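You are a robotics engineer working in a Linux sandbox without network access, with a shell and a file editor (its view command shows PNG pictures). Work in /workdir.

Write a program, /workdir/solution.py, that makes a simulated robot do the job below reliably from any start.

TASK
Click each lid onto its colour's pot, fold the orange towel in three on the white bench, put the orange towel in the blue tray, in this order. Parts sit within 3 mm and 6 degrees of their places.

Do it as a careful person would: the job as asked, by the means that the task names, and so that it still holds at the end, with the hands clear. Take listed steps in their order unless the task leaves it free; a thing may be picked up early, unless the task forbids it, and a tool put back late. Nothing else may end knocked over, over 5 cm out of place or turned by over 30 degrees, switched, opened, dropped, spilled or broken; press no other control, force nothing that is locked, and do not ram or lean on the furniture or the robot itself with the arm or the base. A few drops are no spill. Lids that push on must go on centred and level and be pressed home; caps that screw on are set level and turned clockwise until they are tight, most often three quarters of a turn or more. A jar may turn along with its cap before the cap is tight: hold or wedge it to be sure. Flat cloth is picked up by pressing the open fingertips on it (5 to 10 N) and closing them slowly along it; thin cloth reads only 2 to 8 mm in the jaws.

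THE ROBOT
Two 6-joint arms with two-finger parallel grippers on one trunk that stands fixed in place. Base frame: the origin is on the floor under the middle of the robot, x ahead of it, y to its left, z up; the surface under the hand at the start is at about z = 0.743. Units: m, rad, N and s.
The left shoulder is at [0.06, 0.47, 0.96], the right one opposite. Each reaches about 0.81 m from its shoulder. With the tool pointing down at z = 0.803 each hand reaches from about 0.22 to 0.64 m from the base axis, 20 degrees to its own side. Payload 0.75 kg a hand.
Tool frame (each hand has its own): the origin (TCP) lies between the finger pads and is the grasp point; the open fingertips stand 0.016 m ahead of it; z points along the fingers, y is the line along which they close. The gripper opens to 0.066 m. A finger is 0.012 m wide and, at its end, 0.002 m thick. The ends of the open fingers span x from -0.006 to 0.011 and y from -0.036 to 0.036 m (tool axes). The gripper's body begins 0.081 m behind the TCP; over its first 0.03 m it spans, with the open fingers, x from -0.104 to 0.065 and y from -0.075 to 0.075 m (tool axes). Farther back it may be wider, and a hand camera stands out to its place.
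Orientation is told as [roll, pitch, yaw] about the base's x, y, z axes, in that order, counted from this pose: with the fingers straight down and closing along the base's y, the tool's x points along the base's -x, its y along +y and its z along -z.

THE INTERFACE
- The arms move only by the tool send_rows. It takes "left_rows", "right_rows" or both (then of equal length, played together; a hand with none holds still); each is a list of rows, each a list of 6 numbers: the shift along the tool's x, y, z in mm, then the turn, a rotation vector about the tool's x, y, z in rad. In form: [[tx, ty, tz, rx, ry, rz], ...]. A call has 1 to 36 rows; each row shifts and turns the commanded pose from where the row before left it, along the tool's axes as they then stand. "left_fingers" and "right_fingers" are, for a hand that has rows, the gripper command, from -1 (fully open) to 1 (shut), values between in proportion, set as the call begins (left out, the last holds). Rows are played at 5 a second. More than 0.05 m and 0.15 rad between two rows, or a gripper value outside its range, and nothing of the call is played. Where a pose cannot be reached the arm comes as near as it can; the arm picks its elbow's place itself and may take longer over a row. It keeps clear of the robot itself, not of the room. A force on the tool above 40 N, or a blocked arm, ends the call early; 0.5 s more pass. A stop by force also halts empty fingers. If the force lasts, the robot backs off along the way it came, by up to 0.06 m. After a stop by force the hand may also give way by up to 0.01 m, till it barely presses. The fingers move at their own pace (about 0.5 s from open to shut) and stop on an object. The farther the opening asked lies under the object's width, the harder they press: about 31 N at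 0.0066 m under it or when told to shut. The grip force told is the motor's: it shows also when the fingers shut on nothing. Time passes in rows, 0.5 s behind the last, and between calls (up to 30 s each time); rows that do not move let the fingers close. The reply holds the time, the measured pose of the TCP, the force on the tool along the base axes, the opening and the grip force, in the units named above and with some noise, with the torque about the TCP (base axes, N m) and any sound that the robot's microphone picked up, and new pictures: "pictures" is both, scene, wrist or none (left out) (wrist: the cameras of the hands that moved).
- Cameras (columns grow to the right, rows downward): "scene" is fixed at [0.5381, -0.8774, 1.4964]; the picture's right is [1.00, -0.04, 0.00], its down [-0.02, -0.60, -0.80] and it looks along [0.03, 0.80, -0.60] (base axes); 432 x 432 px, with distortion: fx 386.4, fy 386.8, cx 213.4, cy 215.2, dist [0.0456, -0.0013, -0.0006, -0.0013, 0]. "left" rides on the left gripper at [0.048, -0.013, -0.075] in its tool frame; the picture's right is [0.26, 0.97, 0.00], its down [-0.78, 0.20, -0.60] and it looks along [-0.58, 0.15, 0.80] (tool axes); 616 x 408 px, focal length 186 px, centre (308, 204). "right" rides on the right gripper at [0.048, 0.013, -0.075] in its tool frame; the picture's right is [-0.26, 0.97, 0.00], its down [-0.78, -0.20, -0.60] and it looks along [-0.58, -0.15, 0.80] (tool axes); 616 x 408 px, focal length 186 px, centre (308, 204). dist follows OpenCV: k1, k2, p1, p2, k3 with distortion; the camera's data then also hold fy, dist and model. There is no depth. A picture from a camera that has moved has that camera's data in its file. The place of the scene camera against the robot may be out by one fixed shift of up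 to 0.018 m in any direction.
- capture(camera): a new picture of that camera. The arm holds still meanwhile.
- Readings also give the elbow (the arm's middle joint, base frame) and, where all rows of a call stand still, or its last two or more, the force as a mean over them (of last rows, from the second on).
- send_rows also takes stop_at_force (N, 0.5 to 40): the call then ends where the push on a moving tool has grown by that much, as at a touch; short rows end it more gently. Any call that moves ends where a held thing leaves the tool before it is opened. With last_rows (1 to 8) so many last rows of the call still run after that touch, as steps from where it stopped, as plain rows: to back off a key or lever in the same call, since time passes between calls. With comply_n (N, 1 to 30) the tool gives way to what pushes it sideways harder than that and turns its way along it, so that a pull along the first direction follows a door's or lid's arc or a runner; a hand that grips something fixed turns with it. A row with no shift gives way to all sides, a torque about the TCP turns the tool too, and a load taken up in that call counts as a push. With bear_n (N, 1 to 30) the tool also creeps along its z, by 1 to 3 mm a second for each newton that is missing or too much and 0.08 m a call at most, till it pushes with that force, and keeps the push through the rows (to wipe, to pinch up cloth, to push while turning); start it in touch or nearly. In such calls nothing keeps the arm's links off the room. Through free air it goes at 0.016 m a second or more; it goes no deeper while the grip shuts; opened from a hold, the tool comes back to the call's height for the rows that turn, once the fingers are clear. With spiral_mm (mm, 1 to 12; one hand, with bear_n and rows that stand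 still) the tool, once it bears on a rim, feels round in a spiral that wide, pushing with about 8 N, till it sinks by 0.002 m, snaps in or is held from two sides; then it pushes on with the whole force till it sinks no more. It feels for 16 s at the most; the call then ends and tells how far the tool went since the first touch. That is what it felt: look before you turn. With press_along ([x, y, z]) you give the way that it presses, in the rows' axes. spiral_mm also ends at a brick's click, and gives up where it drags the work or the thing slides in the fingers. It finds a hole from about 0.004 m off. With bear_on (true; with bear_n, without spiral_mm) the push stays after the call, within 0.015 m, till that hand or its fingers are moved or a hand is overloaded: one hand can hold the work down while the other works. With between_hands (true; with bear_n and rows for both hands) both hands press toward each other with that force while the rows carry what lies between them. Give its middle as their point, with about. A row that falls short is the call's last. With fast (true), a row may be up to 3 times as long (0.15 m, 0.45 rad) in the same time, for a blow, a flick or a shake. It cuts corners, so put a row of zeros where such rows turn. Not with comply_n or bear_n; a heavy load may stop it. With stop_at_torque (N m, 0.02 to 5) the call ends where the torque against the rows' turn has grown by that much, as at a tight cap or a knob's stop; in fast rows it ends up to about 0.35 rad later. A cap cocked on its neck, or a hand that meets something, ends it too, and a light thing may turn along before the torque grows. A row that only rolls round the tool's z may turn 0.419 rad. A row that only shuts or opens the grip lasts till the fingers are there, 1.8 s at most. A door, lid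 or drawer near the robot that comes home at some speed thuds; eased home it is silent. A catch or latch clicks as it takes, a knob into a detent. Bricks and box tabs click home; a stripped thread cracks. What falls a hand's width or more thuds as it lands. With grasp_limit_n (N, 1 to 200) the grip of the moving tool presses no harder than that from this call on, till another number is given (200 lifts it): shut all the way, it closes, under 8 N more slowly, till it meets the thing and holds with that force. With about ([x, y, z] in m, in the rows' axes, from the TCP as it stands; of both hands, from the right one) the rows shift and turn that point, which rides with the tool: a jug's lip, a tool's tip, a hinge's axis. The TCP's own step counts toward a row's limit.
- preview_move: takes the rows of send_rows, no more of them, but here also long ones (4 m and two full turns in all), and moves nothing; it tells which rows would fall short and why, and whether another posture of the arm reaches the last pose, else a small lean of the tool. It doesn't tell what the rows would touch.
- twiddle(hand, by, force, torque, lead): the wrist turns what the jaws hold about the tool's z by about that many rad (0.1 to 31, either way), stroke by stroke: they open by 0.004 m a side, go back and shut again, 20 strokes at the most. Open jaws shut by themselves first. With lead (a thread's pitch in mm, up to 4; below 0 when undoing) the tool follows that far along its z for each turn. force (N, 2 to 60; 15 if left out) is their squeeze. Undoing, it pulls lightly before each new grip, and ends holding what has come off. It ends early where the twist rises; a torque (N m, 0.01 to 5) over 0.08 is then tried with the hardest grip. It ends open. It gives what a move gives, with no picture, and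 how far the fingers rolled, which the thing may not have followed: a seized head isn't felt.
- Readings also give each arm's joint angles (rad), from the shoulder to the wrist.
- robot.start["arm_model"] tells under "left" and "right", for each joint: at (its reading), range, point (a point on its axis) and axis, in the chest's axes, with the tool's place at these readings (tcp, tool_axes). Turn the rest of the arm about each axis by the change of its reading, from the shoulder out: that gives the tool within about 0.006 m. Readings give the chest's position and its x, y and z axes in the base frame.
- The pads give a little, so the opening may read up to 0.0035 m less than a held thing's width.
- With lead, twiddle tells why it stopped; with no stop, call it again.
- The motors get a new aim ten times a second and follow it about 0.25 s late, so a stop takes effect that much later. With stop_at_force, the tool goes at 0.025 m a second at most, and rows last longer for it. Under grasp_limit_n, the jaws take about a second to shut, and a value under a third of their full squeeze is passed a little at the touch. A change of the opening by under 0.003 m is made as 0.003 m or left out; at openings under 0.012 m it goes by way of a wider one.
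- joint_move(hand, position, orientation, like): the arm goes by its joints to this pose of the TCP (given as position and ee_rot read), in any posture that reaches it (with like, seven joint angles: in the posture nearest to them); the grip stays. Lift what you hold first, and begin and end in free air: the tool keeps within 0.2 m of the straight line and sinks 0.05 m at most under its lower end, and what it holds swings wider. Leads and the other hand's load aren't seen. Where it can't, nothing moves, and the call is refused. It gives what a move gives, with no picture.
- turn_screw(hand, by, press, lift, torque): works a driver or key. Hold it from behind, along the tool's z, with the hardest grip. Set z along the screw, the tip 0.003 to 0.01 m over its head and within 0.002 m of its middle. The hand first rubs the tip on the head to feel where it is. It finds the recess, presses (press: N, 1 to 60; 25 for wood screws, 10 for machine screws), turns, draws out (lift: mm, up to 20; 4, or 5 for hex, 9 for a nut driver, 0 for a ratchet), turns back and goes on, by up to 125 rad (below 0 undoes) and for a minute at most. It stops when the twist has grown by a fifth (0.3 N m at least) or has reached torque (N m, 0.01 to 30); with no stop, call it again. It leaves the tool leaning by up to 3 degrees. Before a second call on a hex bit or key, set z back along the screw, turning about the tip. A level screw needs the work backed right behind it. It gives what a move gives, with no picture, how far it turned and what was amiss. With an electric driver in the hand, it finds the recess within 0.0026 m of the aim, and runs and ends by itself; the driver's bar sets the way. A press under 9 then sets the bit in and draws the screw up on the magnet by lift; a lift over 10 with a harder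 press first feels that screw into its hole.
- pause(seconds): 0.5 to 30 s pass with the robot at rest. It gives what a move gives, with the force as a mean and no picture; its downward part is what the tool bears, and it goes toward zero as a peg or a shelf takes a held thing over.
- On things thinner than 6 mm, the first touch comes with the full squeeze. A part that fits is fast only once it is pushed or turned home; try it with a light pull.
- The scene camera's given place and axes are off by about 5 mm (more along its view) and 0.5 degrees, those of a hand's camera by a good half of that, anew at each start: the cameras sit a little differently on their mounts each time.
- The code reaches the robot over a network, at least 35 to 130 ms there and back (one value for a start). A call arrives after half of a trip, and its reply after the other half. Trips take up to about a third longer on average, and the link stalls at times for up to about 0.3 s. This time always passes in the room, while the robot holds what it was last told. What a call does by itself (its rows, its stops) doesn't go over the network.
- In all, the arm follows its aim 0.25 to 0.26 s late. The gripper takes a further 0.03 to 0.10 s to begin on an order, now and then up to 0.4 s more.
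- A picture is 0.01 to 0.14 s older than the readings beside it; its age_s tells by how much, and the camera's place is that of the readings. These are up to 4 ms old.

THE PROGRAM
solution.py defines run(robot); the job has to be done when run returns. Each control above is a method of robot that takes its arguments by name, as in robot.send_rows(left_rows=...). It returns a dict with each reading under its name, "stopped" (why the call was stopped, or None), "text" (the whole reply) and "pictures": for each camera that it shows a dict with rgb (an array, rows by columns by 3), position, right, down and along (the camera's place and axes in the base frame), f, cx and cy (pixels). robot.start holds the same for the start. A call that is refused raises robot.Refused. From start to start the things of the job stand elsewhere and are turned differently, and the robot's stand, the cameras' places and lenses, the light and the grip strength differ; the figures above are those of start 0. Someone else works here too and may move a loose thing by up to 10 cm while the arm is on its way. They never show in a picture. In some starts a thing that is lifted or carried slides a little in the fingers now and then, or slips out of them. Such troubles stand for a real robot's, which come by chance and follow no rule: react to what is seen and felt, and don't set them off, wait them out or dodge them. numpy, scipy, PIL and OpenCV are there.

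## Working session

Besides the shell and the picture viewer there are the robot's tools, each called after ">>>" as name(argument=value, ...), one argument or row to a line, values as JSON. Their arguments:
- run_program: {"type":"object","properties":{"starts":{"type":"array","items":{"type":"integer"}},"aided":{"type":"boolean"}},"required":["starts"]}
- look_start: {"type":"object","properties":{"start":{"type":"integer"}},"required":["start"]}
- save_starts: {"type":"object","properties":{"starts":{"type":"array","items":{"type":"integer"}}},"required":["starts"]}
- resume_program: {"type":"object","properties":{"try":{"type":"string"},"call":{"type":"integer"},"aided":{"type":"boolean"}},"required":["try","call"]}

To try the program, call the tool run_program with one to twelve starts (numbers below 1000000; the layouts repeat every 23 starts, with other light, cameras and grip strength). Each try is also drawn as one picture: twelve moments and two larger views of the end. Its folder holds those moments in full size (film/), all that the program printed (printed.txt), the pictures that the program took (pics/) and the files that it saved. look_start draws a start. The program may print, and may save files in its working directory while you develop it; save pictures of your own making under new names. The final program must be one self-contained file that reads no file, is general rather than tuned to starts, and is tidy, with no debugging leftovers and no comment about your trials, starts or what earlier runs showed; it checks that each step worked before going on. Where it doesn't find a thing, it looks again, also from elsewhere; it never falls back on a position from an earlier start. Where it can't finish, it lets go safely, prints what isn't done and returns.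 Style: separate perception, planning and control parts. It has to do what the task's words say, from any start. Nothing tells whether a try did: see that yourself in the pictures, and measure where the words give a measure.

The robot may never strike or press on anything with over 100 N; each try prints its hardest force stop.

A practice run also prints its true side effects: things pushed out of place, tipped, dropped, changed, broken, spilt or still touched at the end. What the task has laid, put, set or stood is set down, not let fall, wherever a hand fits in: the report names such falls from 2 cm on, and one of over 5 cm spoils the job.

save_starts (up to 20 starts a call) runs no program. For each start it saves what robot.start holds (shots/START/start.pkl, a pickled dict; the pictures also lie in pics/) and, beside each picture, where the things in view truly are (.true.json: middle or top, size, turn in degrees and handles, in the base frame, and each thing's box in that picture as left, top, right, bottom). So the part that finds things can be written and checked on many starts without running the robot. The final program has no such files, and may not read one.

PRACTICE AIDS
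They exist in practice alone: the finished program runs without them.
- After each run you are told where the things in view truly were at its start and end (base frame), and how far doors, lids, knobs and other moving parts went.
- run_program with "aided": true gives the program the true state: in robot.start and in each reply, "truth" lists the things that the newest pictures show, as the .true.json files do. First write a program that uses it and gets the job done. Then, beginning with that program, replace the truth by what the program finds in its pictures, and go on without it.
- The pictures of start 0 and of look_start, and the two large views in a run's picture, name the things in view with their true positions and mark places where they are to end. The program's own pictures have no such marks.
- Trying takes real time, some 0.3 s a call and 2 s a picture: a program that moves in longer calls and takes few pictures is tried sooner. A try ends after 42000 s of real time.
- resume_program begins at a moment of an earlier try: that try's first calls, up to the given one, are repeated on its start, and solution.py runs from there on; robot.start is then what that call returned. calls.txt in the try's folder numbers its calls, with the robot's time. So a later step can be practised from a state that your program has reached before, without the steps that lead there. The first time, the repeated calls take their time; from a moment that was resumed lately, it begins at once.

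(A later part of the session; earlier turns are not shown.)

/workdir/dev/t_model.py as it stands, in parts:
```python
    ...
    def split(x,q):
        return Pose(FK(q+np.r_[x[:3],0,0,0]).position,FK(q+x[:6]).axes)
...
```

```bash
cd /workdir && cat src/00_head.py src/40_things.py src/65_lookout.py
```

```text
"""Clicks five lids onto the pots of their colours, folds the orange towel in three and lays it in the blue tray.

The parts, in this order: geometry, perception (pictures to poses and outlines), planning (poses and outlines to
paths) and control (paths to robot calls, with a check after each step). Units are m, rad and N, in the base frame.
"""
import collections
import copy
import itertools
from dataclasses import dataclass
from typing import Callable

import cv2
import numpy as np
from scipy import ndimage
from scipy.linalg import block_diag
from scipy.spatial.transform import Rotation

NOMINAL_BENCH_Z, BENCH_HALF = 0.743, np.array([0.35, 0.6])

HUES = {"red": (-3, 17), "orange": (31, 17), "yellow": (58, 19), "green": (132, 28), "blue": (224, 22),
        "purple": (292, 28), "glaring orange": (39, 19)}
LID_COLOURS = ("red", "yellow", "green", "blue", "purple")

LID_RADIUS, LID_HEIGHT = 0.0243, 0.016
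POT_RIM_RADIUS, POT_RIM_WIDTH, POT_HEIGHT = 0.02025, 0.002, 0.054
POT_SPOTS = 0.055 * np.array([[0, 0, 0], [1, 1, 0], [-1, 1, 0], [-1, -1, 0], [1, -1, 0]])
SEATED_LID_TOP = 0.057
BLOCK_HALF, BLOCK_THICKNESS = np.array([0.085, 0.085]), 0.0175
TRAY_HALF, TRAY_HEIGHT, TRAY_FLOOR, TRAY_FOOT_INSET = np.array([0.184, 0.104]), 0.035, 0.004, 0.004
TOWEL_LENGTH, TOWEL_WIDTH, TOWEL_DIAGONAL, CREASE = 0.38, 0.29, 0.478, 0.008
STRIPE_INSET, STRIPE_WHITE = 0.034, 0.009

FULL_OPENING, PINCH_WIDTH, SEVERAL_LAYERS = 0.066, 0.054, 0.0031
PINCH_INSET, TIP_INSET, CORNER_INSET = 0.006, 0.014, 0.02


# ======================================================================================
# Perception: the fingers, the tray, the pot block and the lids
# ======================================================================================

FINGER_EDGES = (((-0.002, 0.0331, 0.012), (-0.0186, 0.0368, -0.045), (-1, -1, 0)),
                ((0.0015, 0.0328, 0.016), (0.0075, 0.0328, 0.016), (0, -1, 1)),
                ((0.0095, 0.0355, 0.013), (0.0172, 0.0469, -0.02), (1, 0, 0)))
FINGER_BODY = np.array([(-0.001, 0, 0.016), (0.009, 0, 0.016), (0.009, 0.002, 0.016), (0.023, 0.022, -0.044),
                        (0.023, 0.003, -0.044), (-0.024, 0.004, -0.064), (0.024, 0.003, -0.066),
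                        (0.025, 0.05, -0.066), (-0.024, 0.05, -0.066)])


def mounted_picture(picture, tool, opening):
    """A hand's picture given in the tool frame, with the camera's true place found from the open fingers."""
    picture.position, picture.axes = tool.relative(picture)
    detect = step_detector(picture, -np.minimum(picture.colour.max(-1), 0.7), 0.08)
    contours = [Contour(np.linspace(a, b, 14) * side, np.tile(unit(np.subtract(b, a)) * side, (14, 1)),
                        np.tile(unit(outward) * side, (14, 1)), detect)
                for a, b, outward in FINGER_EDGES for side in ([1, 1, 1], [1, -1, 1])]
    fit = fit_outline(picture, lambda _: contours, ORIGIN, [0.004] * 6, (30, 20, 10, 5, 3), 58)
    if fit:
        picture.position, picture.axes = fit.relative(picture)
    return picture.hiding(finger_mask(picture, ORIGIN, opening))


def finger_mask(picture, tool, opening):
    """The pixels that the hand's own fingers cover."""
    mask = np.zeros(picture.rgb.shape[:2], np.uint8)
    for side in ([1, 1, 1], [1, -1, 1]):
        pixels = picture.project(tool.place((FINGER_BODY + [0, opening / 2, 0]) * side))
        cv2.fillConvexPoly(mask, cv2.convexHull(np.clip(pixels, -2e4, 2e4).round().astype(np.int32)), 1)
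    return morph(mask, cv2.MORPH_DILATE, 3).astype(np.float32)


def lid_mask(picture, lid, margin):
    mask = np.zeros(picture.rgb.shape[:2], np.uint8)
    points = np.concatenate([circle(LID_RADIUS + margin)[0] + UP * z for z in (-margin / 2, LID_HEIGHT + margin)])
    cv2.fillConvexPoly(mask, cv2.convexHull(picture.project(lid.place(points)).round().astype(np.int32)), 1)
    return mask.astype(np.float32)


def spot_bench(picture):
    """A rough pose of the bench: the rectangle of its size that is paler than what lies beyond each of its edges."""
    view = TopView(picture, NOMINAL_BENCH_Z, low=(-0.7, -1.3), high=(1.9, 1.3), cell=0.01)
    paleness = np.where(view.seen, np.clip(view.colour.min(-1), 0.4, 1.2), np.nan).astype(np.float32)
    halves = np.round(BENCH_HALF / view.cell).astype(int)
    best = (0.0, None)
    for yaw in np.arange(-75.0, 76):
        straighten = cv2.getRotationMatrix2D((len(paleness) / 2,) * 2, yaw, 1)
        straight = cv2.warpAffine(paleness, straighten, paleness.shape, borderValue=np.nan)
        score = 0.0
        for (axis, half, length), side in itertools.product(zip((1, 0), halves, 2 * halves[::-1]), (-1, 1)):
            fall = np.nan_to_num(np.roll(straight, 2 * side, axis) - np.roll(straight, -2 * side, axis))
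            fall = np.clip(fall, -0.1, 0.1) + 0.2 * fall
            score = score + np.roll(ndimage.uniform_filter1d(fall, length, 1 - axis), -side * half, axis)
        if score.max() > best[0]:
            row, column = np.unravel_index(score.argmax(), score.shape)
            centre = view.place(cv2.invertAffineTransform(straighten) @ [column, row, 1])
            best = (score.max(), Pose(at_height(centre, NOMINAL_BENCH_Z), turn_z(np.radians(yaw))))
    return best[1]


def fit_bench(picture, guess, doubt):
    """The bench by its edges; those seen at a grazing angle may be hidden and are left out."""
    vivid = morph(np.ptp(picture.colour, axis=-1) > 0.33, cv2.MORPH_DILATE, 3)
    detect = in_runs(step_detector(picture, np.clip(picture.colour.min(-1), 0.45, 0.9), 0.08, vivid), 5)
    points, outward = rectangle(BENCH_HALF, 90)
    from_above = unit(guess.local(picture.position) - points)[:, 2] > 0.2
    contours = [Contour(points, np.cross(UP, outward), outward, detect).part(from_above)]
    if from_above.sum() < 50:
        return None
    return fit_outline(picture, lambda _: contours, guess, LOOSE, search_reaches(picture, guess, doubt), 50)


def spot_tray(picture, bench_z):
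    """A rough pose of the tray, if the picture shows nearly all of it; the towel may lie in it."""
    view = TopView(picture, bench_z + TRAY_HEIGHT / 2, cell=0.003)
    blue = morph(has_hue(view.colour, "blue", 0.35, 0.3), cv2.MORPH_OPEN, 2)
    with_towel = morph(blue | is_orange(view), cv2.MORPH_CLOSE, 3)
    least_area = 2 * TRAY_HALF.prod() / view.cell ** 2
    for region in regions(blue, least_area) + regions(with_towel, least_area):
        centre, sides, angle = cv2.minAreaRect(view.grid[region & blue].astype(np.float32))
        if np.allclose(sorted(sides), 2 * TRAY_HALF[::-1], atol=0.07):
            return Pose(at_height(centre, bench_z), turn_z(wrap(np.radians(angle + 90 * (sides[0] < sides[1])), np.pi)))
    return None


def fit_tray(picture, guess, doubt):
    picture = picture.hiding(morph(is_orange(picture), cv2.MORPH_DILATE, 2))
    detect = step_detector(picture, np.clip(purity(picture.colour, "blue"), 0.1, 0.28), 0.08)

    def shape(viewpoint):
        return [prism_contour(rectangle(TRAY_HALF), TRAY_HEIGHT, viewpoint, detect, TRAY_FOOT_INSET)]
    return fit_outline(picture, shape, guess, LOOSE, search_reaches(picture, guess, doubt), 40)


def spot_block(picture, bench_z):
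    """A rough pose of the block: the five colours in the pots' pattern, on dark wood."""
    view = TopView(picture, bench_z + POT_HEIGHT - 0.008, cell=0.004)
    layers = np.stack([cv2.blur((has_hue(view.colour, name, 0.42, 0.28) & view.seen).astype(np.float32), (7, 7))
                       for name in LID_COLOURS], -1)
    layers = np.maximum(np.sqrt(np.abs(layers)), 0.3 * ~view.seen[..., None])
    wood = cv2.blur(((view.colour.max(-1) < 0.6) & view.seen).astype(np.float32), (35, 35))
    best = (0.0, None)
    for yaw in np.radians(np.arange(0, 90, 5)):
        shifts = np.round(POT_SPOTS @ turn_z(yaw).T / view.cell).astype(int)
        at_spots = np.stack([np.roll(layers, -shift[1::-1], (0, 1)) for shift in shifts])
        score = np.minimum(at_spots.max(0).mean(-1), at_spots.max(-1).mean(0)) * np.minimum(0.5 + 2 * wood, 1)
        if score.max() > best[0]:
            centre = view.grid[np.unravel_index(score.argmax(), score.shape)]
            best = (score.max(), Pose(at_height(centre, bench_z), turn_z(yaw)))
    return best[1] if best[0] > 0.47 else None


def fit_block(picture, guess, doubt, lids, spread=LOOSE):
    """The block by its outline and, for each pot, its white rim or the top of the lid named in `lids`."""
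    value = picture.colour.min(-1)
    vivid = morph(np.ptp(picture.colour, axis=-1) > 0.3, cv2.MORPH_DILATE, 3)
    edge = step_detector(picture, -np.minimum(value, 0.7), 0.1, vivid)
    mouth = step_detector(picture, -np.minimum(value, 0.7), 0.1)
    rim = ridge_detector(value, picture.hidden, POT_RIM_WIDTH, 0.07)
    tops = {pot: step_detector(picture, purity(picture.colour, name), 0.1) for pot, name in lids.items()}

    def pot_contour(pot, viewpoint):
        spot = POT_SPOTS[pot]
        if pot in tops:
            top = ring(at_height(spot, SEATED_LID_TOP), LID_RADIUS - 0.0004, tops[pot])
            return top.part(np.sum((viewpoint - top.points) * top.outward, 1) < 0)
        if distance(viewpoint, at_height(spot, POT_HEIGHT)) < 0.17:
            return ring(at_height(spot, POT_HEIGHT), POT_RIM_RADIUS - POT_RIM_WIDTH / 2, mouth)
        return ring(at_height(spot, POT_HEIGHT), POT_RIM_RADIUS, rim)

    def shape(viewpoint):
        outline = prism_contour(rectangle(BLOCK_HALF, 24, 0.006), BLOCK_THICKNESS, viewpoint, edge)
        rising = (viewpoint - outline.points) / (viewpoint - outline.points)[:, 2:]
        sight_lines = outline.points + np.linspace(0, POT_HEIGHT - BLOCK_THICKNESS, 5)[:, None, None] * rising
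        past_pots = np.linalg.norm((sight_lines[:, :, None] - POT_SPOTS)[..., :2], axis=-1).min((0, 2)) > LID_RADIUS
        return [pot_contour(pot, viewpoint) for pot in range(len(POT_SPOTS))] + [outline.part(past_pots)]
    return fit_outline(picture, shape, guess, spread, search_reaches(picture, guess, doubt), 25)


def pot_colours(picture, block):
    """For each lid colour, how much of each pot's mouth shows that colour."""
    mouth = np.concatenate([circle(radius, 16)[0] for radius in (0.004, 0.009, 0.014)])
    pixels = picture.project(block.place(POT_SPOTS[:, None] + mouth + UP * (POT_HEIGHT - 0.003)))
    colour, seen = sample(picture.colour, pixels), sample(1 - picture.hidden, pixels)
    return np.array([(has_hue(colour, name) * seen).mean(1) for name in LID_COLOURS])


def shows_rim(picture, block, pot):
    """Whether a pot's white rim can be seen, so that it has no lid on."""
    rings = [circle(radius, 24)[0] for radius in POT_RIM_RADIUS + np.linspace(-0.0015, 0.0015, 5)]
    centre = at_height(POT_SPOTS[pot], POT_HEIGHT)
    rim, inside = (sample(picture.colour, picture.project(block.place(centre + points))).min(-1)
                   for points in (np.array(rings), circle(0.015, 24)[0]))
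    return np.mean(rim.max(0) > inside + 0.15) > 0.5


def assign_pots(picture, block):
    """Which pot has which colour, if at least four of them show theirs."""
    shares, names = pot_colours(picture, block), range(len(LID_COLOURS))
    pots = max(itertools.permutations(names), key=lambda order: shares[names, order].sum())
    return dict(zip(LID_COLOURS, pots)) if np.sum(shares[names, pots] > 0.3) >= 4 else None


def spot_lid(picture, name, bench, tray, block):
    """A rough place of a lid that lies loose on the bench."""
    view = TopView(picture, bench.position[2] + LID_HEIGHT * 0.6)
    masks = [morph(has_hue(view.colour, name, least, 0.3) & view.seen, cv2.MORPH_OPEN, 5) for least in (0.25, 0.14)]
    full = np.pi * (LID_RADIUS / view.cell) ** 2
    best = (0.0, None)
    for region in itertools.chain(*[regions(mask, 0.45 * full) for mask in masks]):
        places = view.grid[region]
        centre = at_height(places.mean(0), bench.position[2])
        too_large = len(places) > 2.4 * full or np.ptp(places, axis=0).max() > 0.095
        off_bench = outside(bench, BENCH_HALF, centre) > -0.012 or outside(tray, TRAY_HALF, centre) < 0.02
        if too_large or off_bench or hides(picture, block, centre + UP * 0.01):
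            continue
        around = view.at(view.colour, centre + circle(0.045)[0])
        on_white = np.mean((around.min(-1) > 0.45) & (hsv(around)[1] < 0.22))
        score = on_white * min(len(places) / full, 1) * purity(view.colour[region], name).mean()
        if on_white > 0.25 and score > best[0]:
            best = (score, centre)
    return best[1]


def hides(picture, block, point):
    """Whether the block with its pots stands between the camera and a point."""
    if block is None:
        return False
    solids = [at_height(BLOCK_HALF, 0) * np.sign(POT_SPOTS[1:])]
    solids += [np.concatenate([circle(LID_RADIUS, 12)[0] + at_height(spot, z) for z in (0.01, 0.065)])
               for spot in POT_SPOTS]
    pixel = tuple(map(float, picture.project(point)))
    return any(cv2.pointPolygonTest(cv2.convexHull(picture.project(block.place(solid)).astype(np.float32)), pixel,
                                    False) >= 0 for solid in solids)


def clutter_under_fingers(picture, tool):
    """The share of the ground round the open fingertips that shows something other than the bench."""
    spots = np.concatenate([tool.place(FINGERTIP + [0, side * 0.041, 0]) + circle(0.009, 8)[0] for side in (1, -1)])
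    _, saturation, value = hsv(sample(picture.colour, picture.project(spots)))
    return float(np.mean(picture.sees(spots) & ((saturation > 0.25) | (value < 0.35))))


def fit_lid(picture, name, guess, doubt, spread=LEVEL):
    """The pose of a lid, by the middle of its underside."""
    detect = step_detector(picture, purity(picture.colour, name), 0.08)
    base = circle(LID_RADIUS, 64)
    return fit_outline(picture, lambda viewpoint: [prism_contour(base, LID_HEIGHT, viewpoint, detect)],
                       guess, spread, search_reaches(picture, guess, doubt), 18)


# ======================================================================================
# Control: looking about
# ======================================================================================

class Unfinished(Exception):
    """A step of the job can't be done."""


class Lookout:
    """Takes the cameras to where they are needed and keeps the survey up to date."""

    def __init__(self, rig):
        self.rig, self.survey = rig, rig.survey
        self.calibrated = set()

    def begin(self):
        """Finds the bench and the tray, and by their edges the errors of all three cameras."""
        self.look()
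        if "bench" in self.survey and abs(self.survey["bench"][2]) > 0.5:
            raise Unfinished("the bench stands too much askew for both arms to work on it")
        self.rig.park(*self.rig.arms)
        for camera in (None, *self.rig.arms):
            self.look(camera)
        if "bench" not in self.survey:
            raise Unfinished("the white bench was not found")
        for arm in self.rig.arms:
            self.look_around(arm, arm.kinematics.shoulder + [0.33, -0.42 * arm.kinematics.side, 0], 0.18)
        self.find_tray()

    def look(self, arm=None):
        """A picture by a hand's camera or else the scene camera; the bench's edges in it refine the calibration."""
        picture = self.rig.hand_picture(arm) if arm else self.rig.scene_picture()
        if arm and arm.holds_lid:
            picture = picture.hiding(lid_mask(picture, arm.pose.carry(arm.load), 0.004))
        guess = self.survey.pose("bench") if "bench" in self.survey else spot_bench(picture)
        doubt = 0.025 if picture.camera in self.calibrated else 0.07 if arm else 0.05
        if self.rig.sight("bench", picture, guess and fit_bench(picture, guess, doubt)):
            self.calibrated.add(picture.camera)
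        return picture

    def look_at(self, arm, points):
        """Takes a hand to where its camera sees all the points, and looks."""
        self.rig.park(self.rig.other(arm))
        lens = arm.lens.hiding(lid_mask(arm.lens, arm.load, 0.004)) if arm.holds_lid else arm.lens
        self.rig.travel({arm: plan_view(self.survey, arm.kinematics, lens, points)},
                        opening=None if arm.holds_lid else FULL_OPENING)
        return self.look(arm)

    def look_around(self, arm, place, radius):
        return self.look_at(arm, at_height(place, self.survey.bench_z) + circle(radius, 24)[0])

    def pictures(self, arm):
        """Pictures for a search: from the cameras where they are, then from elsewhere with one hand."""
        for camera in (arm, None, self.rig.other(arm)):
            yield self.look(camera)
        for ahead, aside in ((0.3, -0.3), (0.33, 0.05), (0.6, 0.0), (0.58, -0.3), (0.4, 0.25)):
            yield self.look_around(arm, arm.kinematics.shoulder + [ahead, aside * arm.kinematics.side, 0], 0.15)
        yield self.look()

    def find_tray(self):
        for picture in self.pictures(self.rig.right):
            if self.sight_tray(picture) and self.sight_tray(self.look_into_tray()):
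                return
        raise Unfinished("the blue tray was not found")

    def check_tray(self):
        """The tray's pose by a fresh look from near by."""
        if not self.sight_tray(self.look_into_tray()):
            self.find_tray()
        return self.survey.pose("tray")

    def look_into_tray(self):
        return self.look_at(self.rig.right, self.survey.pose("tray").place(rectangle(TRAY_HALF + 0.02, 6, 0)[0]))

    def sight_tray(self, picture):
        guess = spot_tray(picture, self.survey.bench_z)
        return self.rig.sight("tray", picture, guess and fit_tray(picture, guess, 0.03))

    def find_towel(self, height):
        """The whole towel, seen from near by; its edges lie at about this height."""
        self.rig.park(*self.rig.arms)
        overview = self.look()
        self.sight_tray(overview)
        for picture in itertools.chain([overview], *map(self.pictures, self.rig.arms)):
            towel = see_towel(picture, self.survey.pose("bench"), height)
            for margin in (0.03, 0.05, 0.08):
                if towel and not (towel.whole and margin > 0.03):
                    picture = self.look_at(self.rig.nearer(towel.centre), towel.surround(margin))
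                    towel = see_towel(picture, self.survey.pose("bench"), height)
            if towel:
                return towel
        raise Unfinished("the orange towel was not found")
```

```bash
cd /workdir && ls runs/060_start353 runs/060_start353/pics | head -120; sed -n 1,275p runs/060_start353/calls.txt | cut -c1-170
```

```text
runs/060_start353:
calls.txt
film
film.png
pics
printed.txt
solution.py

runs/060_start353/pics:
000_left.json
000_left.png
000_right.json
000_right.png
000_scene.json
000_scene.png
001_scene.json
001_scene.png
003_scene.json
003_scene.png
004_left.json
004_left.png
005_right.json
005_right.png
007_left.json
007_left.png
011_right.json
011_right.png
012_right.json
012_right.png
015_right.json
015_right.png
016_left.json
016_left.png
017_scene.json
017_scene.png
021_left.json
021_left.png
023_left.json
023_left.png
029_left.json
029_left.png
034_left.json
034_left.png
048_left.json
048_left.png
053_left.json
053_left.png
058_left.json
058_left.png
072_left.json
072_left.png
083_left.json
083_left.png
088_left.json
088_left.png
093_left.json
093_left.png
107_left.json
107_left.png
118_left.json
118_left.png
130_left.json
130_left.png
132_left.json
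132_left.png
135_left.json
135_left.png
140_left.json
140_left.png
145_left.json
145_left.png
157_left.json
157_left.png
166_left.json
166_left.png
167_scene.json
167_scene.png
169_left.json
169_left.png
171_left.json
171_left.png
182_left.json
182_left.png
185_left.json
185_left.png
187_left.json
187_left.png
198_left.json
198_left.png
200_left.json
200_left.png
202_left.json
202_left.png
205_left.json
205_left.png
210_left.json
210_left.png
214_left.json
214_left.png
215_left.json
215_left.png
218_left.json
218_left.png
220_left.json
220_left.png
232_left.json
232_left.png
242_left.json
242_left.png
244_left.json
244_left.png
246_left.json
246_left.png
247_left.json
247_left.png
248_scene.json
248_scene.png
249_right.json
249_right.png
251_left.json
1 0.1 s capture
2 4.0 s send_rows
3 4.1 s capture
4 4.3 s capture
5 4.4 s capture
6 8.0 s send_rows
7 8.1 s capture
8 11.5 s send_rows
9 14.8 s send_rows
10 14.9 s capture
11 15.0 s capture
12 18.0 s send_rows
13 18.1 s capture
14 18.4 s capture
15 19.6 s capture
16 23.3 s send_rows
17 26.2 s send_rows
18 26.3 s capture
19 29.8 s send_rows
20 29.9 s capture
21 31.2 s send_rows
22 32.4 s send_rows
23 33.4 s send_rows
24 34.5 s send_rows
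25 34.6 s capture
26 35.8 s send_rows
27 37.0 s send_rows
28 39.8 s send_rows
29 39.9 s capture
30 42.0 s send_rows
31 43.0 s send_rows
32 44.0 s send_rows
33 45.2 s send_rows
34 47.8 s send_rows
35 48.8 s send_rows
36 49.9 s send_rows
37 51.5 s send_rows
38 52.9 s send_rows
39 55.4 s send_rows
40 55.5 s capture
41 56.8 s send_rows
42 58.0 s send_rows
43 59.0 s send_rows
44 60.1 s send_rows
45 60.2 s capture
46 61.4 s send_rows
47 62.6 s send_rows
48 65.6 s send_rows
49 65.8 s capture
50 67.8 s send_rows
51 68.8 s send_rows
52 69.9 s send_rows
53 71.1 s send_rows
54 73.7 s send_rows
55 74.7 s send_rows
56 75.7 s send_rows
57 76.9 s send_rows
58 78.3 s send_rows
59 80.0 s send_rows
60 80.1 s capture
61 82.2 s send_rows
62 83.2 s send_rows
63 84.3 s send_rows
64 85.5 s send_rows
65 86.5 s send_rows
66 87.5 s send_rows
67 88.9 s send_rows
68 92.2 s send_rows
69 92.3 s capture
70 93.6 s send_rows
71 94.9 s send_rows
72 95.9 s send_rows
73 96.9 s send_rows
74 97.0 s capture
75 98.2 s send_rows
76 99.5 s send_rows
77 103.3 s send_rows
78 103.4 s capture
79 105.3 s send_rows
80 106.3 s send_rows
81 107.4 s send_rows
82 108.6 s send_rows
83 111.3 s send_rows
84 112.3 s send_rows
85 113.3 s send_rows
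86 114.9 s send_rows
87 116.3 s send_rows
88 118.0 s send_rows
89 118.1 s capture
90 120.3 s send_rows
91 121.3 s send_rows
92 122.3 s send_rows
93 123.5 s send_rows
94 124.6 s send_rows
95 125.6 s send_rows
96 126.6 s send_rows
97 128.0 s send_rows
98 129.7 s send_rows
99 129.8 s capture
100 131.9 s send_rows
101 132.9 s send_rows
102 134.0 s send_rows
103 135.2 s send_rows
104 136.4 s send_rows
105 137.8 s send_rows
106 138.6 s send_rows
107 141.1 s send_rows
108 142.5 s send_rows
109 142.6 s capture
110 145.7 s send_rows
111 145.8 s capture
112 149.5 s send_rows
113 149.6 s capture
114 150.9 s send_rows
115 152.1 s send_rows
116 153.1 s send_rows
117 154.1 s send_rows
118 154.2 s capture
119 155.5 s send_rows
120 156.7 s send_rows
121 159.9 s send_rows
122 160.0 s capture
123 161.9 s send_rows
124 162.9 s send_rows
125 163.9 s send_rows
126 165.2 s send_rows
127 167.8 s send_rows
128 168.8 s send_rows
129 169.8 s send_rows
130 171.8 s send_rows
131 173.3 s send_rows
132 174.9 s send_rows
133 175.0 s capture
134 177.2 s send_rows
135 178.3 s send_rows
136 179.3 s send_rows
137 180.5 s send_rows
138 181.5 s send_rows
139 182.5 s send_rows
140 183.9 s send_rows
141 184.1 s capture
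142 184.7 s capture
143 187.6 s send_rows
144 187.7 s capture
145 190.5 s send_rows
146 190.6 s capture
147 192.9 s send_rows
148 193.9 s send_rows
149 194.9 s send_rows
150 196.1 s send_rows
151 197.3 s send_rows
152 198.7 s send_rows
153 199.7 s send_rows
154 201.8 s send_rows
155 203.2 s send_rows
156 203.3 s capture
157 206.3 s send_rows
158 206.4 s capture
159 209.2 s send_rows
160 209.3 s capture
161 211.4 s send_rows
162 212.4 s send_rows
163 213.4 s send_rows
164 214.6 s send_rows
165 215.8 s send_rows
166 217.1 s send_rows
167 218.1 s send_rows
168 220.1 s send_rows
169 221.5 s send_rows
170 221.6 s capture
171 224.6 s send_rows
172 224.7 s capture
173 228.5 s send_rows
174 228.7 s capture
175 230.9 s send_rows
176 231.0 s capture
177 232.3 s send_rows
178 233.5 s send_rows
179 234.5 s send_rows
180 235.6 s send_rows
181 235.7 s capture
182 237.0 s send_rows
183 238.2 s send_rows
184 241.8 s send_rows
185 241.9 s capture
186 242.7 s capture
187 246.9 s send_rows
188 247.0 s capture
189 251.3 s send_rows
190 251.4 s capture
191 253.4 s send_rows
192 254.4 s send_rows
193 255.4 s send_rows
194 256.6 s send_rows
195 259.3 s send_rows
196 260.3 s send_rows
197 261.3 s send_rows
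198 262.3 s send_rows
199 263.8 s send_rows
200 265.7 s send_rows
201 265.8 s capture
202 268.0 s send_rows
203 269.1 s send_rows
204 270.1 s send_rows
205 271.3 s send_rows
206 272.3 s send_rows
207 273.3 s send_rows
208 274.3 s send_rows
209 275.7 s send_rows
210 275.8 s capture
211 278.8 s send_rows
212 278.9 s capture
213 282.4 s send_rows
214 282.5 s capture
215 282.7 s capture
216 282.9 s capture
217 283.1 s capture
218 286.8 s send_rows
219 286.9 s capture
220 290.2 s send_rows
221 290.4 s capture
222 292.7 s send_rows
223 292.8 s capture
224 295.6 s send_rows
225 295.7 s capture
226 300.3 s send_rows
227 300.4 s capture
228 300.6 s capture
229 300.8 s capture
230 301.4 s capture
231 306.3 s send_rows
232 306.4 s capture
233 307.1 s capture
234 307.3 s capture
235 307.5 s capture
236 310.5 s send_rows
237 310.6 s capture
238 314.0 s send_rows
239 314.1 s capture
240 316.4 s send_rows
241 316.5 s capture
242 319.3 s send_rows
243 319.4 s capture
244 324.0 s send_rows
245 324.1 s capture
246 324.3 s capture
247 324.5 s capture
248 325.2 s capture
249 330.0 s send_rows
250 330.1 s capture
251 330.8 s capture
252 331.0 s capture
253 331.1 s capture
254 334.1 s send_rows
255 334.2 s capture
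256 337.6 s send_rows
257 337.7 s capture
258 340.1 s send_rows
259 340.2 s capture
260 342.9 s send_rows
261 343.0 s capture
262 347.6 s send_rows
263 347.7 s capture
264 347.9 s capture
265 348.1 s capture
266 348.7 s capture
267 353.5 s send_rows
268 353.6 s capture
269 357.2 s send_rows
```

```bash
cd /workdir && cat dev/lib.py dev/t_recal.py dev/exp14.py dev/probe.py; cat src/20_camera.py
```

```text
import glob,pickle,json,sys
sys.path.insert(0,'/workdir/dev')
from mont import mont
for f in sorted(glob.glob('/workdir/src/*.py')): exec(compile(open(f).read(),f,'exec'))
np.set_printoptions(suppress=True,precision=3,linewidth=170)
def shot(s):
    d=pickle.load(open(f'/workdir/shots/{s}/start.pkl','rb'));T={}
    for cam in ['scene','left','right']:
        for t in json.load(open(f'/workdir/shots/{s}/pics/000_{cam}.true.json'))['things']: T.setdefault(t['name'],{}).update(t)
    return d,T
def bgr(c,g=200): return np.ascontiguousarray(np.clip(c[...,::-1]*g,0,255).astype(np.uint8))
def load(d):
    o=[];f=open(d+'/data.pkl','rb')
    while 1:
        try:o.append(pickle.load(f))
        except EOFError:return o
def pic(e):
    P=Picture(e['pic'],e['pic']['white']);P.hidden=np.unpackbits(e['pic']['hidden']).reshape(P.hidden.shape).astype(np.float32);return P
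def truth(e):
    T={}
    for t in e['truth'] or []: T.setdefault(t['name'],{}).update(t)
    return T
def draw(P,shape,f,im=None,col=(0,255,0),k=1):
    im=cv2.resize(bgr(P.colour),None,fx=k,fy=k,interpolation=cv2.INTER_CUBIC) if im is None else im
    for c in shape(f.local(P.position)):
        for p in (P.project(f.place(c.points))+.5)*k-.5:
            if abs(p).max()<5000: cv2.circle(im,tuple((p*16).round().astype(int).tolist()),14,col,-1,cv2.LINE_AA,4)
    return im
def crop(im,c,r):
    c=np.round(c).astype(int); im=cv2.copyMakeBorder(im,2000,2000,2000,2000,cv2.BORDER_CONSTANT); c=np.clip(c,-1000,2500)+2000
    return im[c[1]-r:c[1]+r,c[0]-r:c[0]+r].copy()
def towel_image(t,size=300,tr=None,label='',half=None):
    V=t.view;half=half or np.abs(t.outline-t.centre).max()+.02;k=size/(2*half)
    g=np.stack(np.meshgrid(*[np.arange(size)]*2),-1)/k+t.centre-half;im=bgr(V.at(V.colour,g))
    px=lambda p:tuple(((np.asarray(p)[:2]-t.centre+half)*k).round().astype(int).tolist())
    for p in t.outline: cv2.circle(im,px(p),0,(0,0,0),-1)
    for p in tr or []: cv2.circle(im,px(p),2,(255,0,0),-1)
    cv2.putText(im,label,(2,11),0,.38,(0,0,0));return im,px
def sheet_of(ims,cols):
    ims=ims+[ims[0]*0]*(-len(ims)%cols);cv2.imwrite('/workdir/view/a.jpg',np.vstack([np.hstack(ims[i:i+cols]) for i in range(0,len(ims),cols)]))
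import os
SHOTS=sorted(int(s) for s in os.listdir('/workdir/shots'))
def true_tray(T):
    t=T['blue tray'];c=t.get('centre') or t['top'];return Pose(at_height(c,t['foot_top_z'][0] if 'foot_top_z' in t else t['top'][2]-.004),turn_z(wrap(np.radians(t['yaw']+90),np.pi)))
def true_bench(T):
    t=true_tray(T);return Pose(t.place([.12,.37,0]),t.axes)
def looks(runs):
    "each towel look with its last hand picture"
    for d in sorted(sum([glob.glob('/workdir/runs/%s_start*'%r) for r in runs.split(',')],[])):
        last=None
        for e in load(d):
            if e['kind']=='pic' and e['cam']!='scene': last=e
            if e['kind']=='towel':
                t=Pose(at_height(e['tray'],e['z']),turn_z(e['tray'][2]));b=Pose(at_height(e['bench'],e['z']),turn_z(e['bench'][2])) if 'bench' in e else Pose(t.place([.12,.37,0]),t.axes)
                yield d.split('start')[1]+'#%d'%e['n'],e,last,b
"offline replay of the calibration: t_recal.py runs [count]; errors of each camera against a truth-pinned survey"
from lib import *
import lib,sys,time
from multiprocessing import Pool
cv2.setNumThreads(1)
old_fit=None
if os.path.exists('old_fit.py'): exec(open('old_fit.py').read())
class Fake:
    def __init__(s,start): s.start=start
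    def capture(s,camera): return dict(text='',pictures={camera:s.data})
def frames(d,count):
    o=[]
    names=sorted([os.path.basename(p)[:-5] for p in glob.glob(d+'/pics/*.json') if '/000_' not in p and 'true' not in p],key=lambda n:int(n.split('_')[0]))
    if os.path.exists(d+'/data.pkl'):
        f=open(d+'/data.pkl','rb');L=[]
        while len(L)<count:
            try:e=pickle.load(f)
            except EOFError:break
            if e['kind']=='pic': L.append((e['cam'],e.get('opening',1)>.063))
        assert all(n.endswith(c) for n,(c,_) in zip(names,L)),d
        names=[n for n,(c,k) in zip(names,L) if k]
    else: names=names[:7]
    for n in names:
        fs=glob.glob(d+'/pics/'+n+'.json')
        if not fs: continue
        j=json.load(open(fs[0]));j['rgb']=cv2.imread(fs[0][:-4]+'png')[...,::-1];o.append((n.split('_')[1],j,n))
    return o
def told(j): return Pose(np.array(j['position'],float),Rotation.from_matrix(np.column_stack([j['right'],j['down'],j['along']])).as_matrix())
def replay(st,F,fitter,doubts,pin=None,marks=(),verbose=False):
    r=Fake(st);rig=Rig(r);S=rig.survey;mount={a.name:told(st['pictures'][a.name]).relative(a.reading) for a in rig.arms};out=[];seen=set()
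    if pin: S.assume('height',[pin.position[2]],[1e-4]);S.assume('bench',[*pin.position[:2],heading(pin.axes[:,0])],[.001,.001,.004])
    for i,(cam,j,n) in enumerate(F):
        r.data=j
        if cam=='scene':P=rig.scene_picture()
        else:
            a=getattr(rig,cam);a.reading=told(j).carry(mount[cam]);a.opening=FULL_OPENING;P=rig.hand_picture(a)
        g=S.pose('bench') if 'bench' in S else spot_bench(P)
        f=fitter(P,g,doubts[cam in seen]);seen.add(cam)
        if verbose and f: print(n,((f.position-g.position)*1000).round(),np.degrees(turn_vector(f.axes@g.axes.T)).round(1),f.support,(np.sqrt(np.diag(f.covariance))[:3]*1000).round())
        rig.sight('bench',P,f)
        if verbose: print('     ',n,S['bench'],round(S.bench_z,4),np.degrees(S[cam][:6]).round(1) if cam!='scene' else S[cam],S[cam][6:])
        if cam!='left' and i and(i<6 or cam=='scene'):
            g=spot_tray(P,S.bench_z);rig.sight('tray',P,g and fit_tray(P,g,.03))
        if cam=='left' and 5<=i<8:
            g=spot_block(P,S.bench_z);rig.sight('block',P,g and fit_block(P,g,.012,{}))
        out+=[(S['left'].copy(),S['right'].copy(),S.bench_z)]*((i+1 in marks)+(i+1==len(F)))
    return rig,out
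def one(d):
    s=int(d.split('start')[1])
    if s not in SHOTS: return None
    st,T=shot(s);b=true_bench(T);F=frames(d,COUNT)
    if len(F)<7: return None
    rig,gold=replay(st,F,fit_bench,DOUBTS,b);gold=gold[-1];line='%4d '%s;res=[]
    for fitter,doubts in((old_fit,(.07,.025)),(fit_bench,DOUBTS)):
        for o in replay(st,F,fitter,doubts,marks=(7,),verbose=VERB)[1]:
            E=[]
            for k,a in enumerate(rig.arms):
                rd=Pose(np.array([.42,.03,.76]),FINGERS_DOWN);E.append(a.kinematics.true_pose(rd,o[k]).position-a.kinematics.true_pose(rd,gold[k]).position-UP*(o[2]-gold[2]))
            v=np.r_[np.linalg.norm((E[0]-E[1])[:2]),E[0][2],E[1][2],np.linalg.norm((E[0]+E[1])[:2]/2)]*1000;res.append(v);line+='| %4.0f z%3.0f %3.0f c%3.0f '%tuple(v)
        line+='|'
    return line,res
DOUBTS=(.07,float(os.environ.get('D2',.025)))
COUNT=int(sys.argv[2]) if len(sys.argv)>2 else 40
ds=sorted(sum([glob.glob('/workdir/runs/%s*'%(r if 'start' in r else r+'_start')) for r in sys.argv[1].split(',')],[]));VERB=len(ds)==1
if __name__=='__main__':
    t0=time.time();R=[]
    with Pool(2) as p:
        for o in p.imap(one,ds):
            if o: print(o[0],flush=True);R.append(o[1])
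    R=[r for r in R if len(r)==len(R[0])];print(np.sqrt(np.mean(np.square(R),0)).round(1));print(np.abs(R).max(0).round(1),time.time()-t0)
TowelJob.run=lambda s:None
def run(robot):
    print([l for l in robot.start["text"].split("\n") if not l.startswith(("left_","right_","chest"))][:6], robot.start.get("left_force"), robot.start.get("left_position"))
    for cam in ("scene","left"):
        r=robot.capture(camera=cam)
        print([(t["name"][:6],t.get("middle")) for t in r["truth"] if "pot" in t["name"]])
# ======================================================================================
# Perception: pictures and colours
# ======================================================================================

class Picture:
    """One picture with its camera model and white-balanced colours."""

    def __init__(self, data, usual_white=None):
        self.rgb = np.asarray(data["rgb"], np.float32)
        self.position = np.array(data["position"], float)
        self.axes = Rotation.from_matrix(np.column_stack([data["right"], data["down"], data["along"]])).as_matrix()
        self.focal = np.array([data["f"], data.get("fy", data["f"])], float)
        self.centre = np.array([data["cx"], data["cy"]], float) - 0.5
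        self.dist = np.array(data.get("dist", np.zeros(5)), float)
        self.white = self.bench_colour() if usual_white is None else usual_white * self.exposure(usual_white)
        self.colour = np.minimum(self.rgb / self.white, 255 / self.white.max()).astype(np.float32)
        self.hidden = np.zeros(self.rgb.shape[:2], np.float32)
        self.camera, self.mounting = None, None

    def bench_colour(self):
        """The colour that the white bench has in this picture: that of its palest parts."""
        values = self.rgb[::3, ::3].reshape(-1, 3)
        palest, unclipped = (part[part.min(1) >= 0.75 * np.percentile(part.min(1), 97)]
                             for part in (values, values[values.max(1) < 250]))
        return np.median(unit(unclipped), axis=0) * np.median(np.linalg.norm(palest, axis=1))

    def exposure(self, usual_white):
        """How much brighter than usual the white things are in this picture."""
        colour = np.minimum(self.rgb[::3, ::3] / usual_white, 255 / usual_white.max())
        floor = colour.min(-1)
        greys = floor[(floor > 0.8 * colour.max(-1)) & (floor > 0.65 * np.percentile(floor, 98))]
        return float(np.clip(np.percentile(greys, 70), 0.45, 1.6)) if len(greys) > 100 else 1.0

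    def project(self, points):
        local = (np.asarray(points) - self.position) @ self.axes
        xy = local[..., :2] / np.maximum(local[..., 2:], 1e-3)
        if self.dist.any():
            k1, k2, p1, p2, k3 = self.dist
            x, y = np.clip(xy[..., 0], -1.5, 1.5), np.clip(xy[..., 1], -1.5, 1.5)
            r2 = x * x + y * y
            gain = 1 + r2 * (k1 + r2 * (k2 + r2 * k3))
            xy = np.stack([x * gain + 2 * p1 * x * y + p2 * (r2 + 2 * x * x),
                           y * gain + 2 * p2 * x * y + p1 * (r2 + 2 * y * y)], -1)
        return xy * self.focal + self.centre

    def shows(self, pixels, border=1):
        size = np.array(self.rgb.shape[1::-1])
        return np.all((pixels >= border) & (pixels <= size - 1 - border), axis=-1)

    def sees(self, points):
        pixels = self.project(points)
        return self.shows(pixels, 5) & (sample(self.hidden, pixels) < 0.01)

    def hiding(self, mask):
        """The same picture with more of it counted as hidden."""
        other = copy.copy(self)
        other.hidden = np.maximum(self.hidden, mask)
        return other


def sample(image, pixels):
    """Interpolated image values at an array of (column, row) places; zero outside."""
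    pixels = np.asarray(pixels, np.float32)
    flat = np.clip(pixels.reshape(-1, 2), -1e4, 1e4)
    grid = np.concatenate([flat, np.zeros((1024 - len(flat) % 1024, 2), np.float32)]).reshape(-1, 1024, 2)
    values = cv2.remap(image, grid, None, cv2.INTER_LINEAR, borderMode=cv2.BORDER_CONSTANT)
    return values.reshape((-1,) + image.shape[2:])[:len(flat)].reshape(pixels.shape[:-1] + image.shape[2:])


def hsv(colour):
    """Hue in degrees, saturation and value of an array of colours."""
    flat = np.ascontiguousarray(colour, np.float32).reshape(-1, 1, 3)
    return np.moveaxis(cv2.cvtColor(flat, cv2.COLOR_RGB2HSV).reshape(colour.shape), -1, 0)


def has_hue(colour, name, least_saturation=0.3, least_value=0.2):
    hue, saturation, value = hsv(colour)
    middle, width = HUES[name]
    return (np.abs(wrap(hue - middle, 360)) < width) & (saturation > least_saturation) & (value > least_value)


def is_orange(image):
    """Where a picture or a top view shows the towel's colour; glare turns it toward yellow."""
    glaring = image.colour.max(-1) > 245 / image.white.max()
    return has_hue(image.colour, "orange", 0.4, 0.33) | glaring & has_hue(image.colour, "glaring orange", 0.28)


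def purity(colour, name):
    """How purely each pixel shows a hue, whatever its brightness; zero on anything grey."""
    pure = cv2.cvtColor(np.float32([[[HUES[name][0] % 360, 1, 1]]]), cv2.COLOR_HSV2RGB)[0, 0]
    return np.maximum(colour @ unit(pure - pure.mean()).astype(np.float32) / (colour.max(-1) + 0.1), 0)


def disc(radius):
    return cv2.getStructuringElement(cv2.MORPH_ELLIPSE, (2 * int(round(radius)) + 1,) * 2)


def morph(mask, operation, radius):
    return cv2.morphologyEx(mask.astype(np.uint8), operation, disc(radius)) > 0


def regions(mask, least_area=1):
    """The connected parts of a mask, largest first."""
    count, labels, stats, _ = cv2.connectedComponentsWithStats(mask.astype(np.uint8))
    order = sorted(range(1, count), key=lambda k: -stats[k, cv2.CC_STAT_AREA])
    return [labels == k for k in order if stats[k, cv2.CC_STAT_AREA] >= least_area]


class TopView:
    """A picture redrawn from straight above for things at one height; columns run along x, rows along y."""

    def __init__(self, picture, z, low=(0.15, -0.7), high=(1.0, 1.05), cell=0.002):
        self.low, self.cell, self.z = np.array(low, float), cell, z
        x, y = np.meshgrid(*[a + cell * np.arange(round((b - a) / cell)) for a, b in zip(low, high)])
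        self.grid = np.stack([x, y], -1)
        pixels = picture.project(np.stack([x, y, np.full_like(x, z)], -1))
        self.colour, self.white = sample(picture.colour, pixels), picture.white
        self.seen = sample(1 - picture.hidden, pixels) > 0.99

    def place(self, cells):
        return self.low + np.asarray(cells, float) * self.cell

    def cells(self, places):
        return (np.asarray(places, float)[..., :2] - self.low) / self.cell

    def at(self, image, places):
        return sample(np.asarray(image, np.float32), self.cells(places))
```

```bash
cd /workdir/dev && ls ../runs/060_start353/pics/*.png | xargs -n1 basename | tr '\n' ' '; grep -c capture ../runs/060_start353/calls.txt; cat mont.py; python - <<'E'
import glob,os
d='/workdir/runs/060_start353'
caps=[int(l.split()[0]) for l in open(d+'/calls.txt') if 'capture' in l]
P=sorted([p for p in glob.glob(d+'/pics/*.png') if '/000_' not in p],key=lambda p:int(os.path.basename(p).split('_')[0]))
print(list(zip(caps,[os.path.basename(p)[:-4] for p in P])))
E
```

```text
000_left.png 000_right.png 000_scene.png 001_scene.png 003_scene.png 004_left.png 005_right.png 007_left.png 011_right.png 012_right.png 015_right.png 016_left.png 017_scene.png 021_left.png 023_left.png 029_left.png 034_left.png 048_left.png 053_left.png 058_left.png 072_left.png 083_left.png 088_left.png 093_left.png 107_left.png 118_left.png 130_left.png 132_left.png 135_left.png 140_left.png 145_left.png 157_left.png 166_left.png 167_scene.png 169_left.png 171_left.png 182_left.png 185_left.png 187_left.png 198_left.png 200_left.png 202_left.png 205_left.png 210_left.png 214_left.png 215_left.png 218_left.png 220_left.png 232_left.png 242_left.png 244_left.png 246_left.png 247_left.png 248_scene.png 249_right.png 251_left.png 253_left.png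 255_left.png 257_left.png 260_left.png 261_scene.png 262_left.png 263_scene.png 265_left.png 266_left.png 267_scene.png 268_right.png 270_left.png 272_left.png 274_left.png 276_left.png 279_left.png 280_scene.png 281_left.png 282_scene.png 284_left.png 285_left.png 286_scene.png 287_right.png 289_left.png 291_left.png 293_left.png 295_left.png 297_left.png 298_scene.png 299_left.png 300_scene.png 302_left.png 85
import sys,cv2,numpy as np,os
# usage: mont.py out cols scale files...
def mont(ims,cols,out=None,labels=None):
    H=max(i.shape[0] for i in ims);W=max(i.shape[1] for i in ims)
    rows=-(-len(ims)//cols)
    M=np.zeros((rows*H,cols*W,3),np.uint8)
    for k,i in enumerate(ims):
        if i.ndim==2: i=np.dstack([i]*3)
        i=np.ascontiguousarray(i).copy()
        if labels: 
            cv2.putText(i,str(labels[k]),(3,14),0,0.5,(0,0,0),3); cv2.putText(i,str(labels[k]),(3,14),0,0.5,(0,255,255),1)
        M[k//cols*H:k//cols*H+i.shape[0],k%cols*W:k%cols*W+i.shape[1]]=i
    if out: cv2.imwrite(out,M,[1,92])
    return M
if __name__=='__main__':
    out,cols,sc=sys.argv[1],int(sys.argv[2]),float(sys.argv[3])
    fs=sys.argv[4:]
    mont([cv2.resize(cv2.imread(f),None,fx=sc,fy=sc,interpolation=cv2.INTER_CUBIC if sc>1 else cv2.INTER_AREA) for f in fs],cols,out,[os.path.basename(f)[:-4] for f in fs])
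[(1, '001_scene'), (3, '003_scene'), (4, '004_left'), (5, '005_right'), (7, '007_left'), (10, '011_right'), (11, '012_right'), (13, '015_right'), (14, '016_left'), (15, '017_scene'), (18, '021_left'), (20, '023_left'), (25, '029_left'), (29, '034_left'), (40, '048_left'), (45, '053_left'), (49, '058_left'), (60, '072_left'), (69, '083_left'), (74, '088_left'), (78, '093_left'), (89, '107_left'), (99, '118_left'), (109, '130_left'), (111, '132_left'), (113, '135_left'), (118, '140_left'), (122, '145_left'), (133, '157_left'), (141, '166_left'), (142, '167_scene'), (144, '169_left'), (146, '171_left'), (156, '182_left'), (158, '185_left'), (160, '187_left'), (170, '198_left'), (172, '200_left'), (174, '202_left'), (176, '205_left'), (181, '210_left'), (185, '214_left'), (186, '215_left'), (188, '218_left'), (190, '220_left'), (201, '232_left'), (210, '242_left'), (212, '244_left'), (214, '246_left'), (215, '247_left'), (216, '248_scene'), (217, '249_right'), (219, '251_left'), (221, '253_left'), (223, '255_left'), (225, '257_left'), (227, '260_left'), (228, '261_scene'), (229, '262_left'), (230, '263_scene'), (232, '265_left'), (233, '266_left'), (234, '267_scene'), (235, '268_right'), (237, '270_left'), (239, '272_left'), (241, '274_left'), (243, '276_left'), (245, '279_left'), (246, '280_scene'), (247, '281_left'), (248, '282_scene'), (250, '284_left'), (251, '285_left'), (252, '286_scene'), (253, '287_right'), (255, '289_left'), (257, '291_left'), (259, '293_left'), (261, '295_left'), (263, '297_left'), (264, '298_scene'), (265, '299_left'), (266, '300_scene'), (268, '302_left')]
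```

```bash
cd /workdir/runs/060_start353/pics && python /workdir/dev/mont.py /workdir/view/a.jpg 4 0.7 021_left.png 034_left.png 058_left.png 093_left.png 132_left.png 145_left.png 169_left.png 185_left.png 200_left.png 214_left.png 218_left.png 220_left.png 232_left.png 244_left.png 246_left.png 260_left.png
```

```text
(no output)
```

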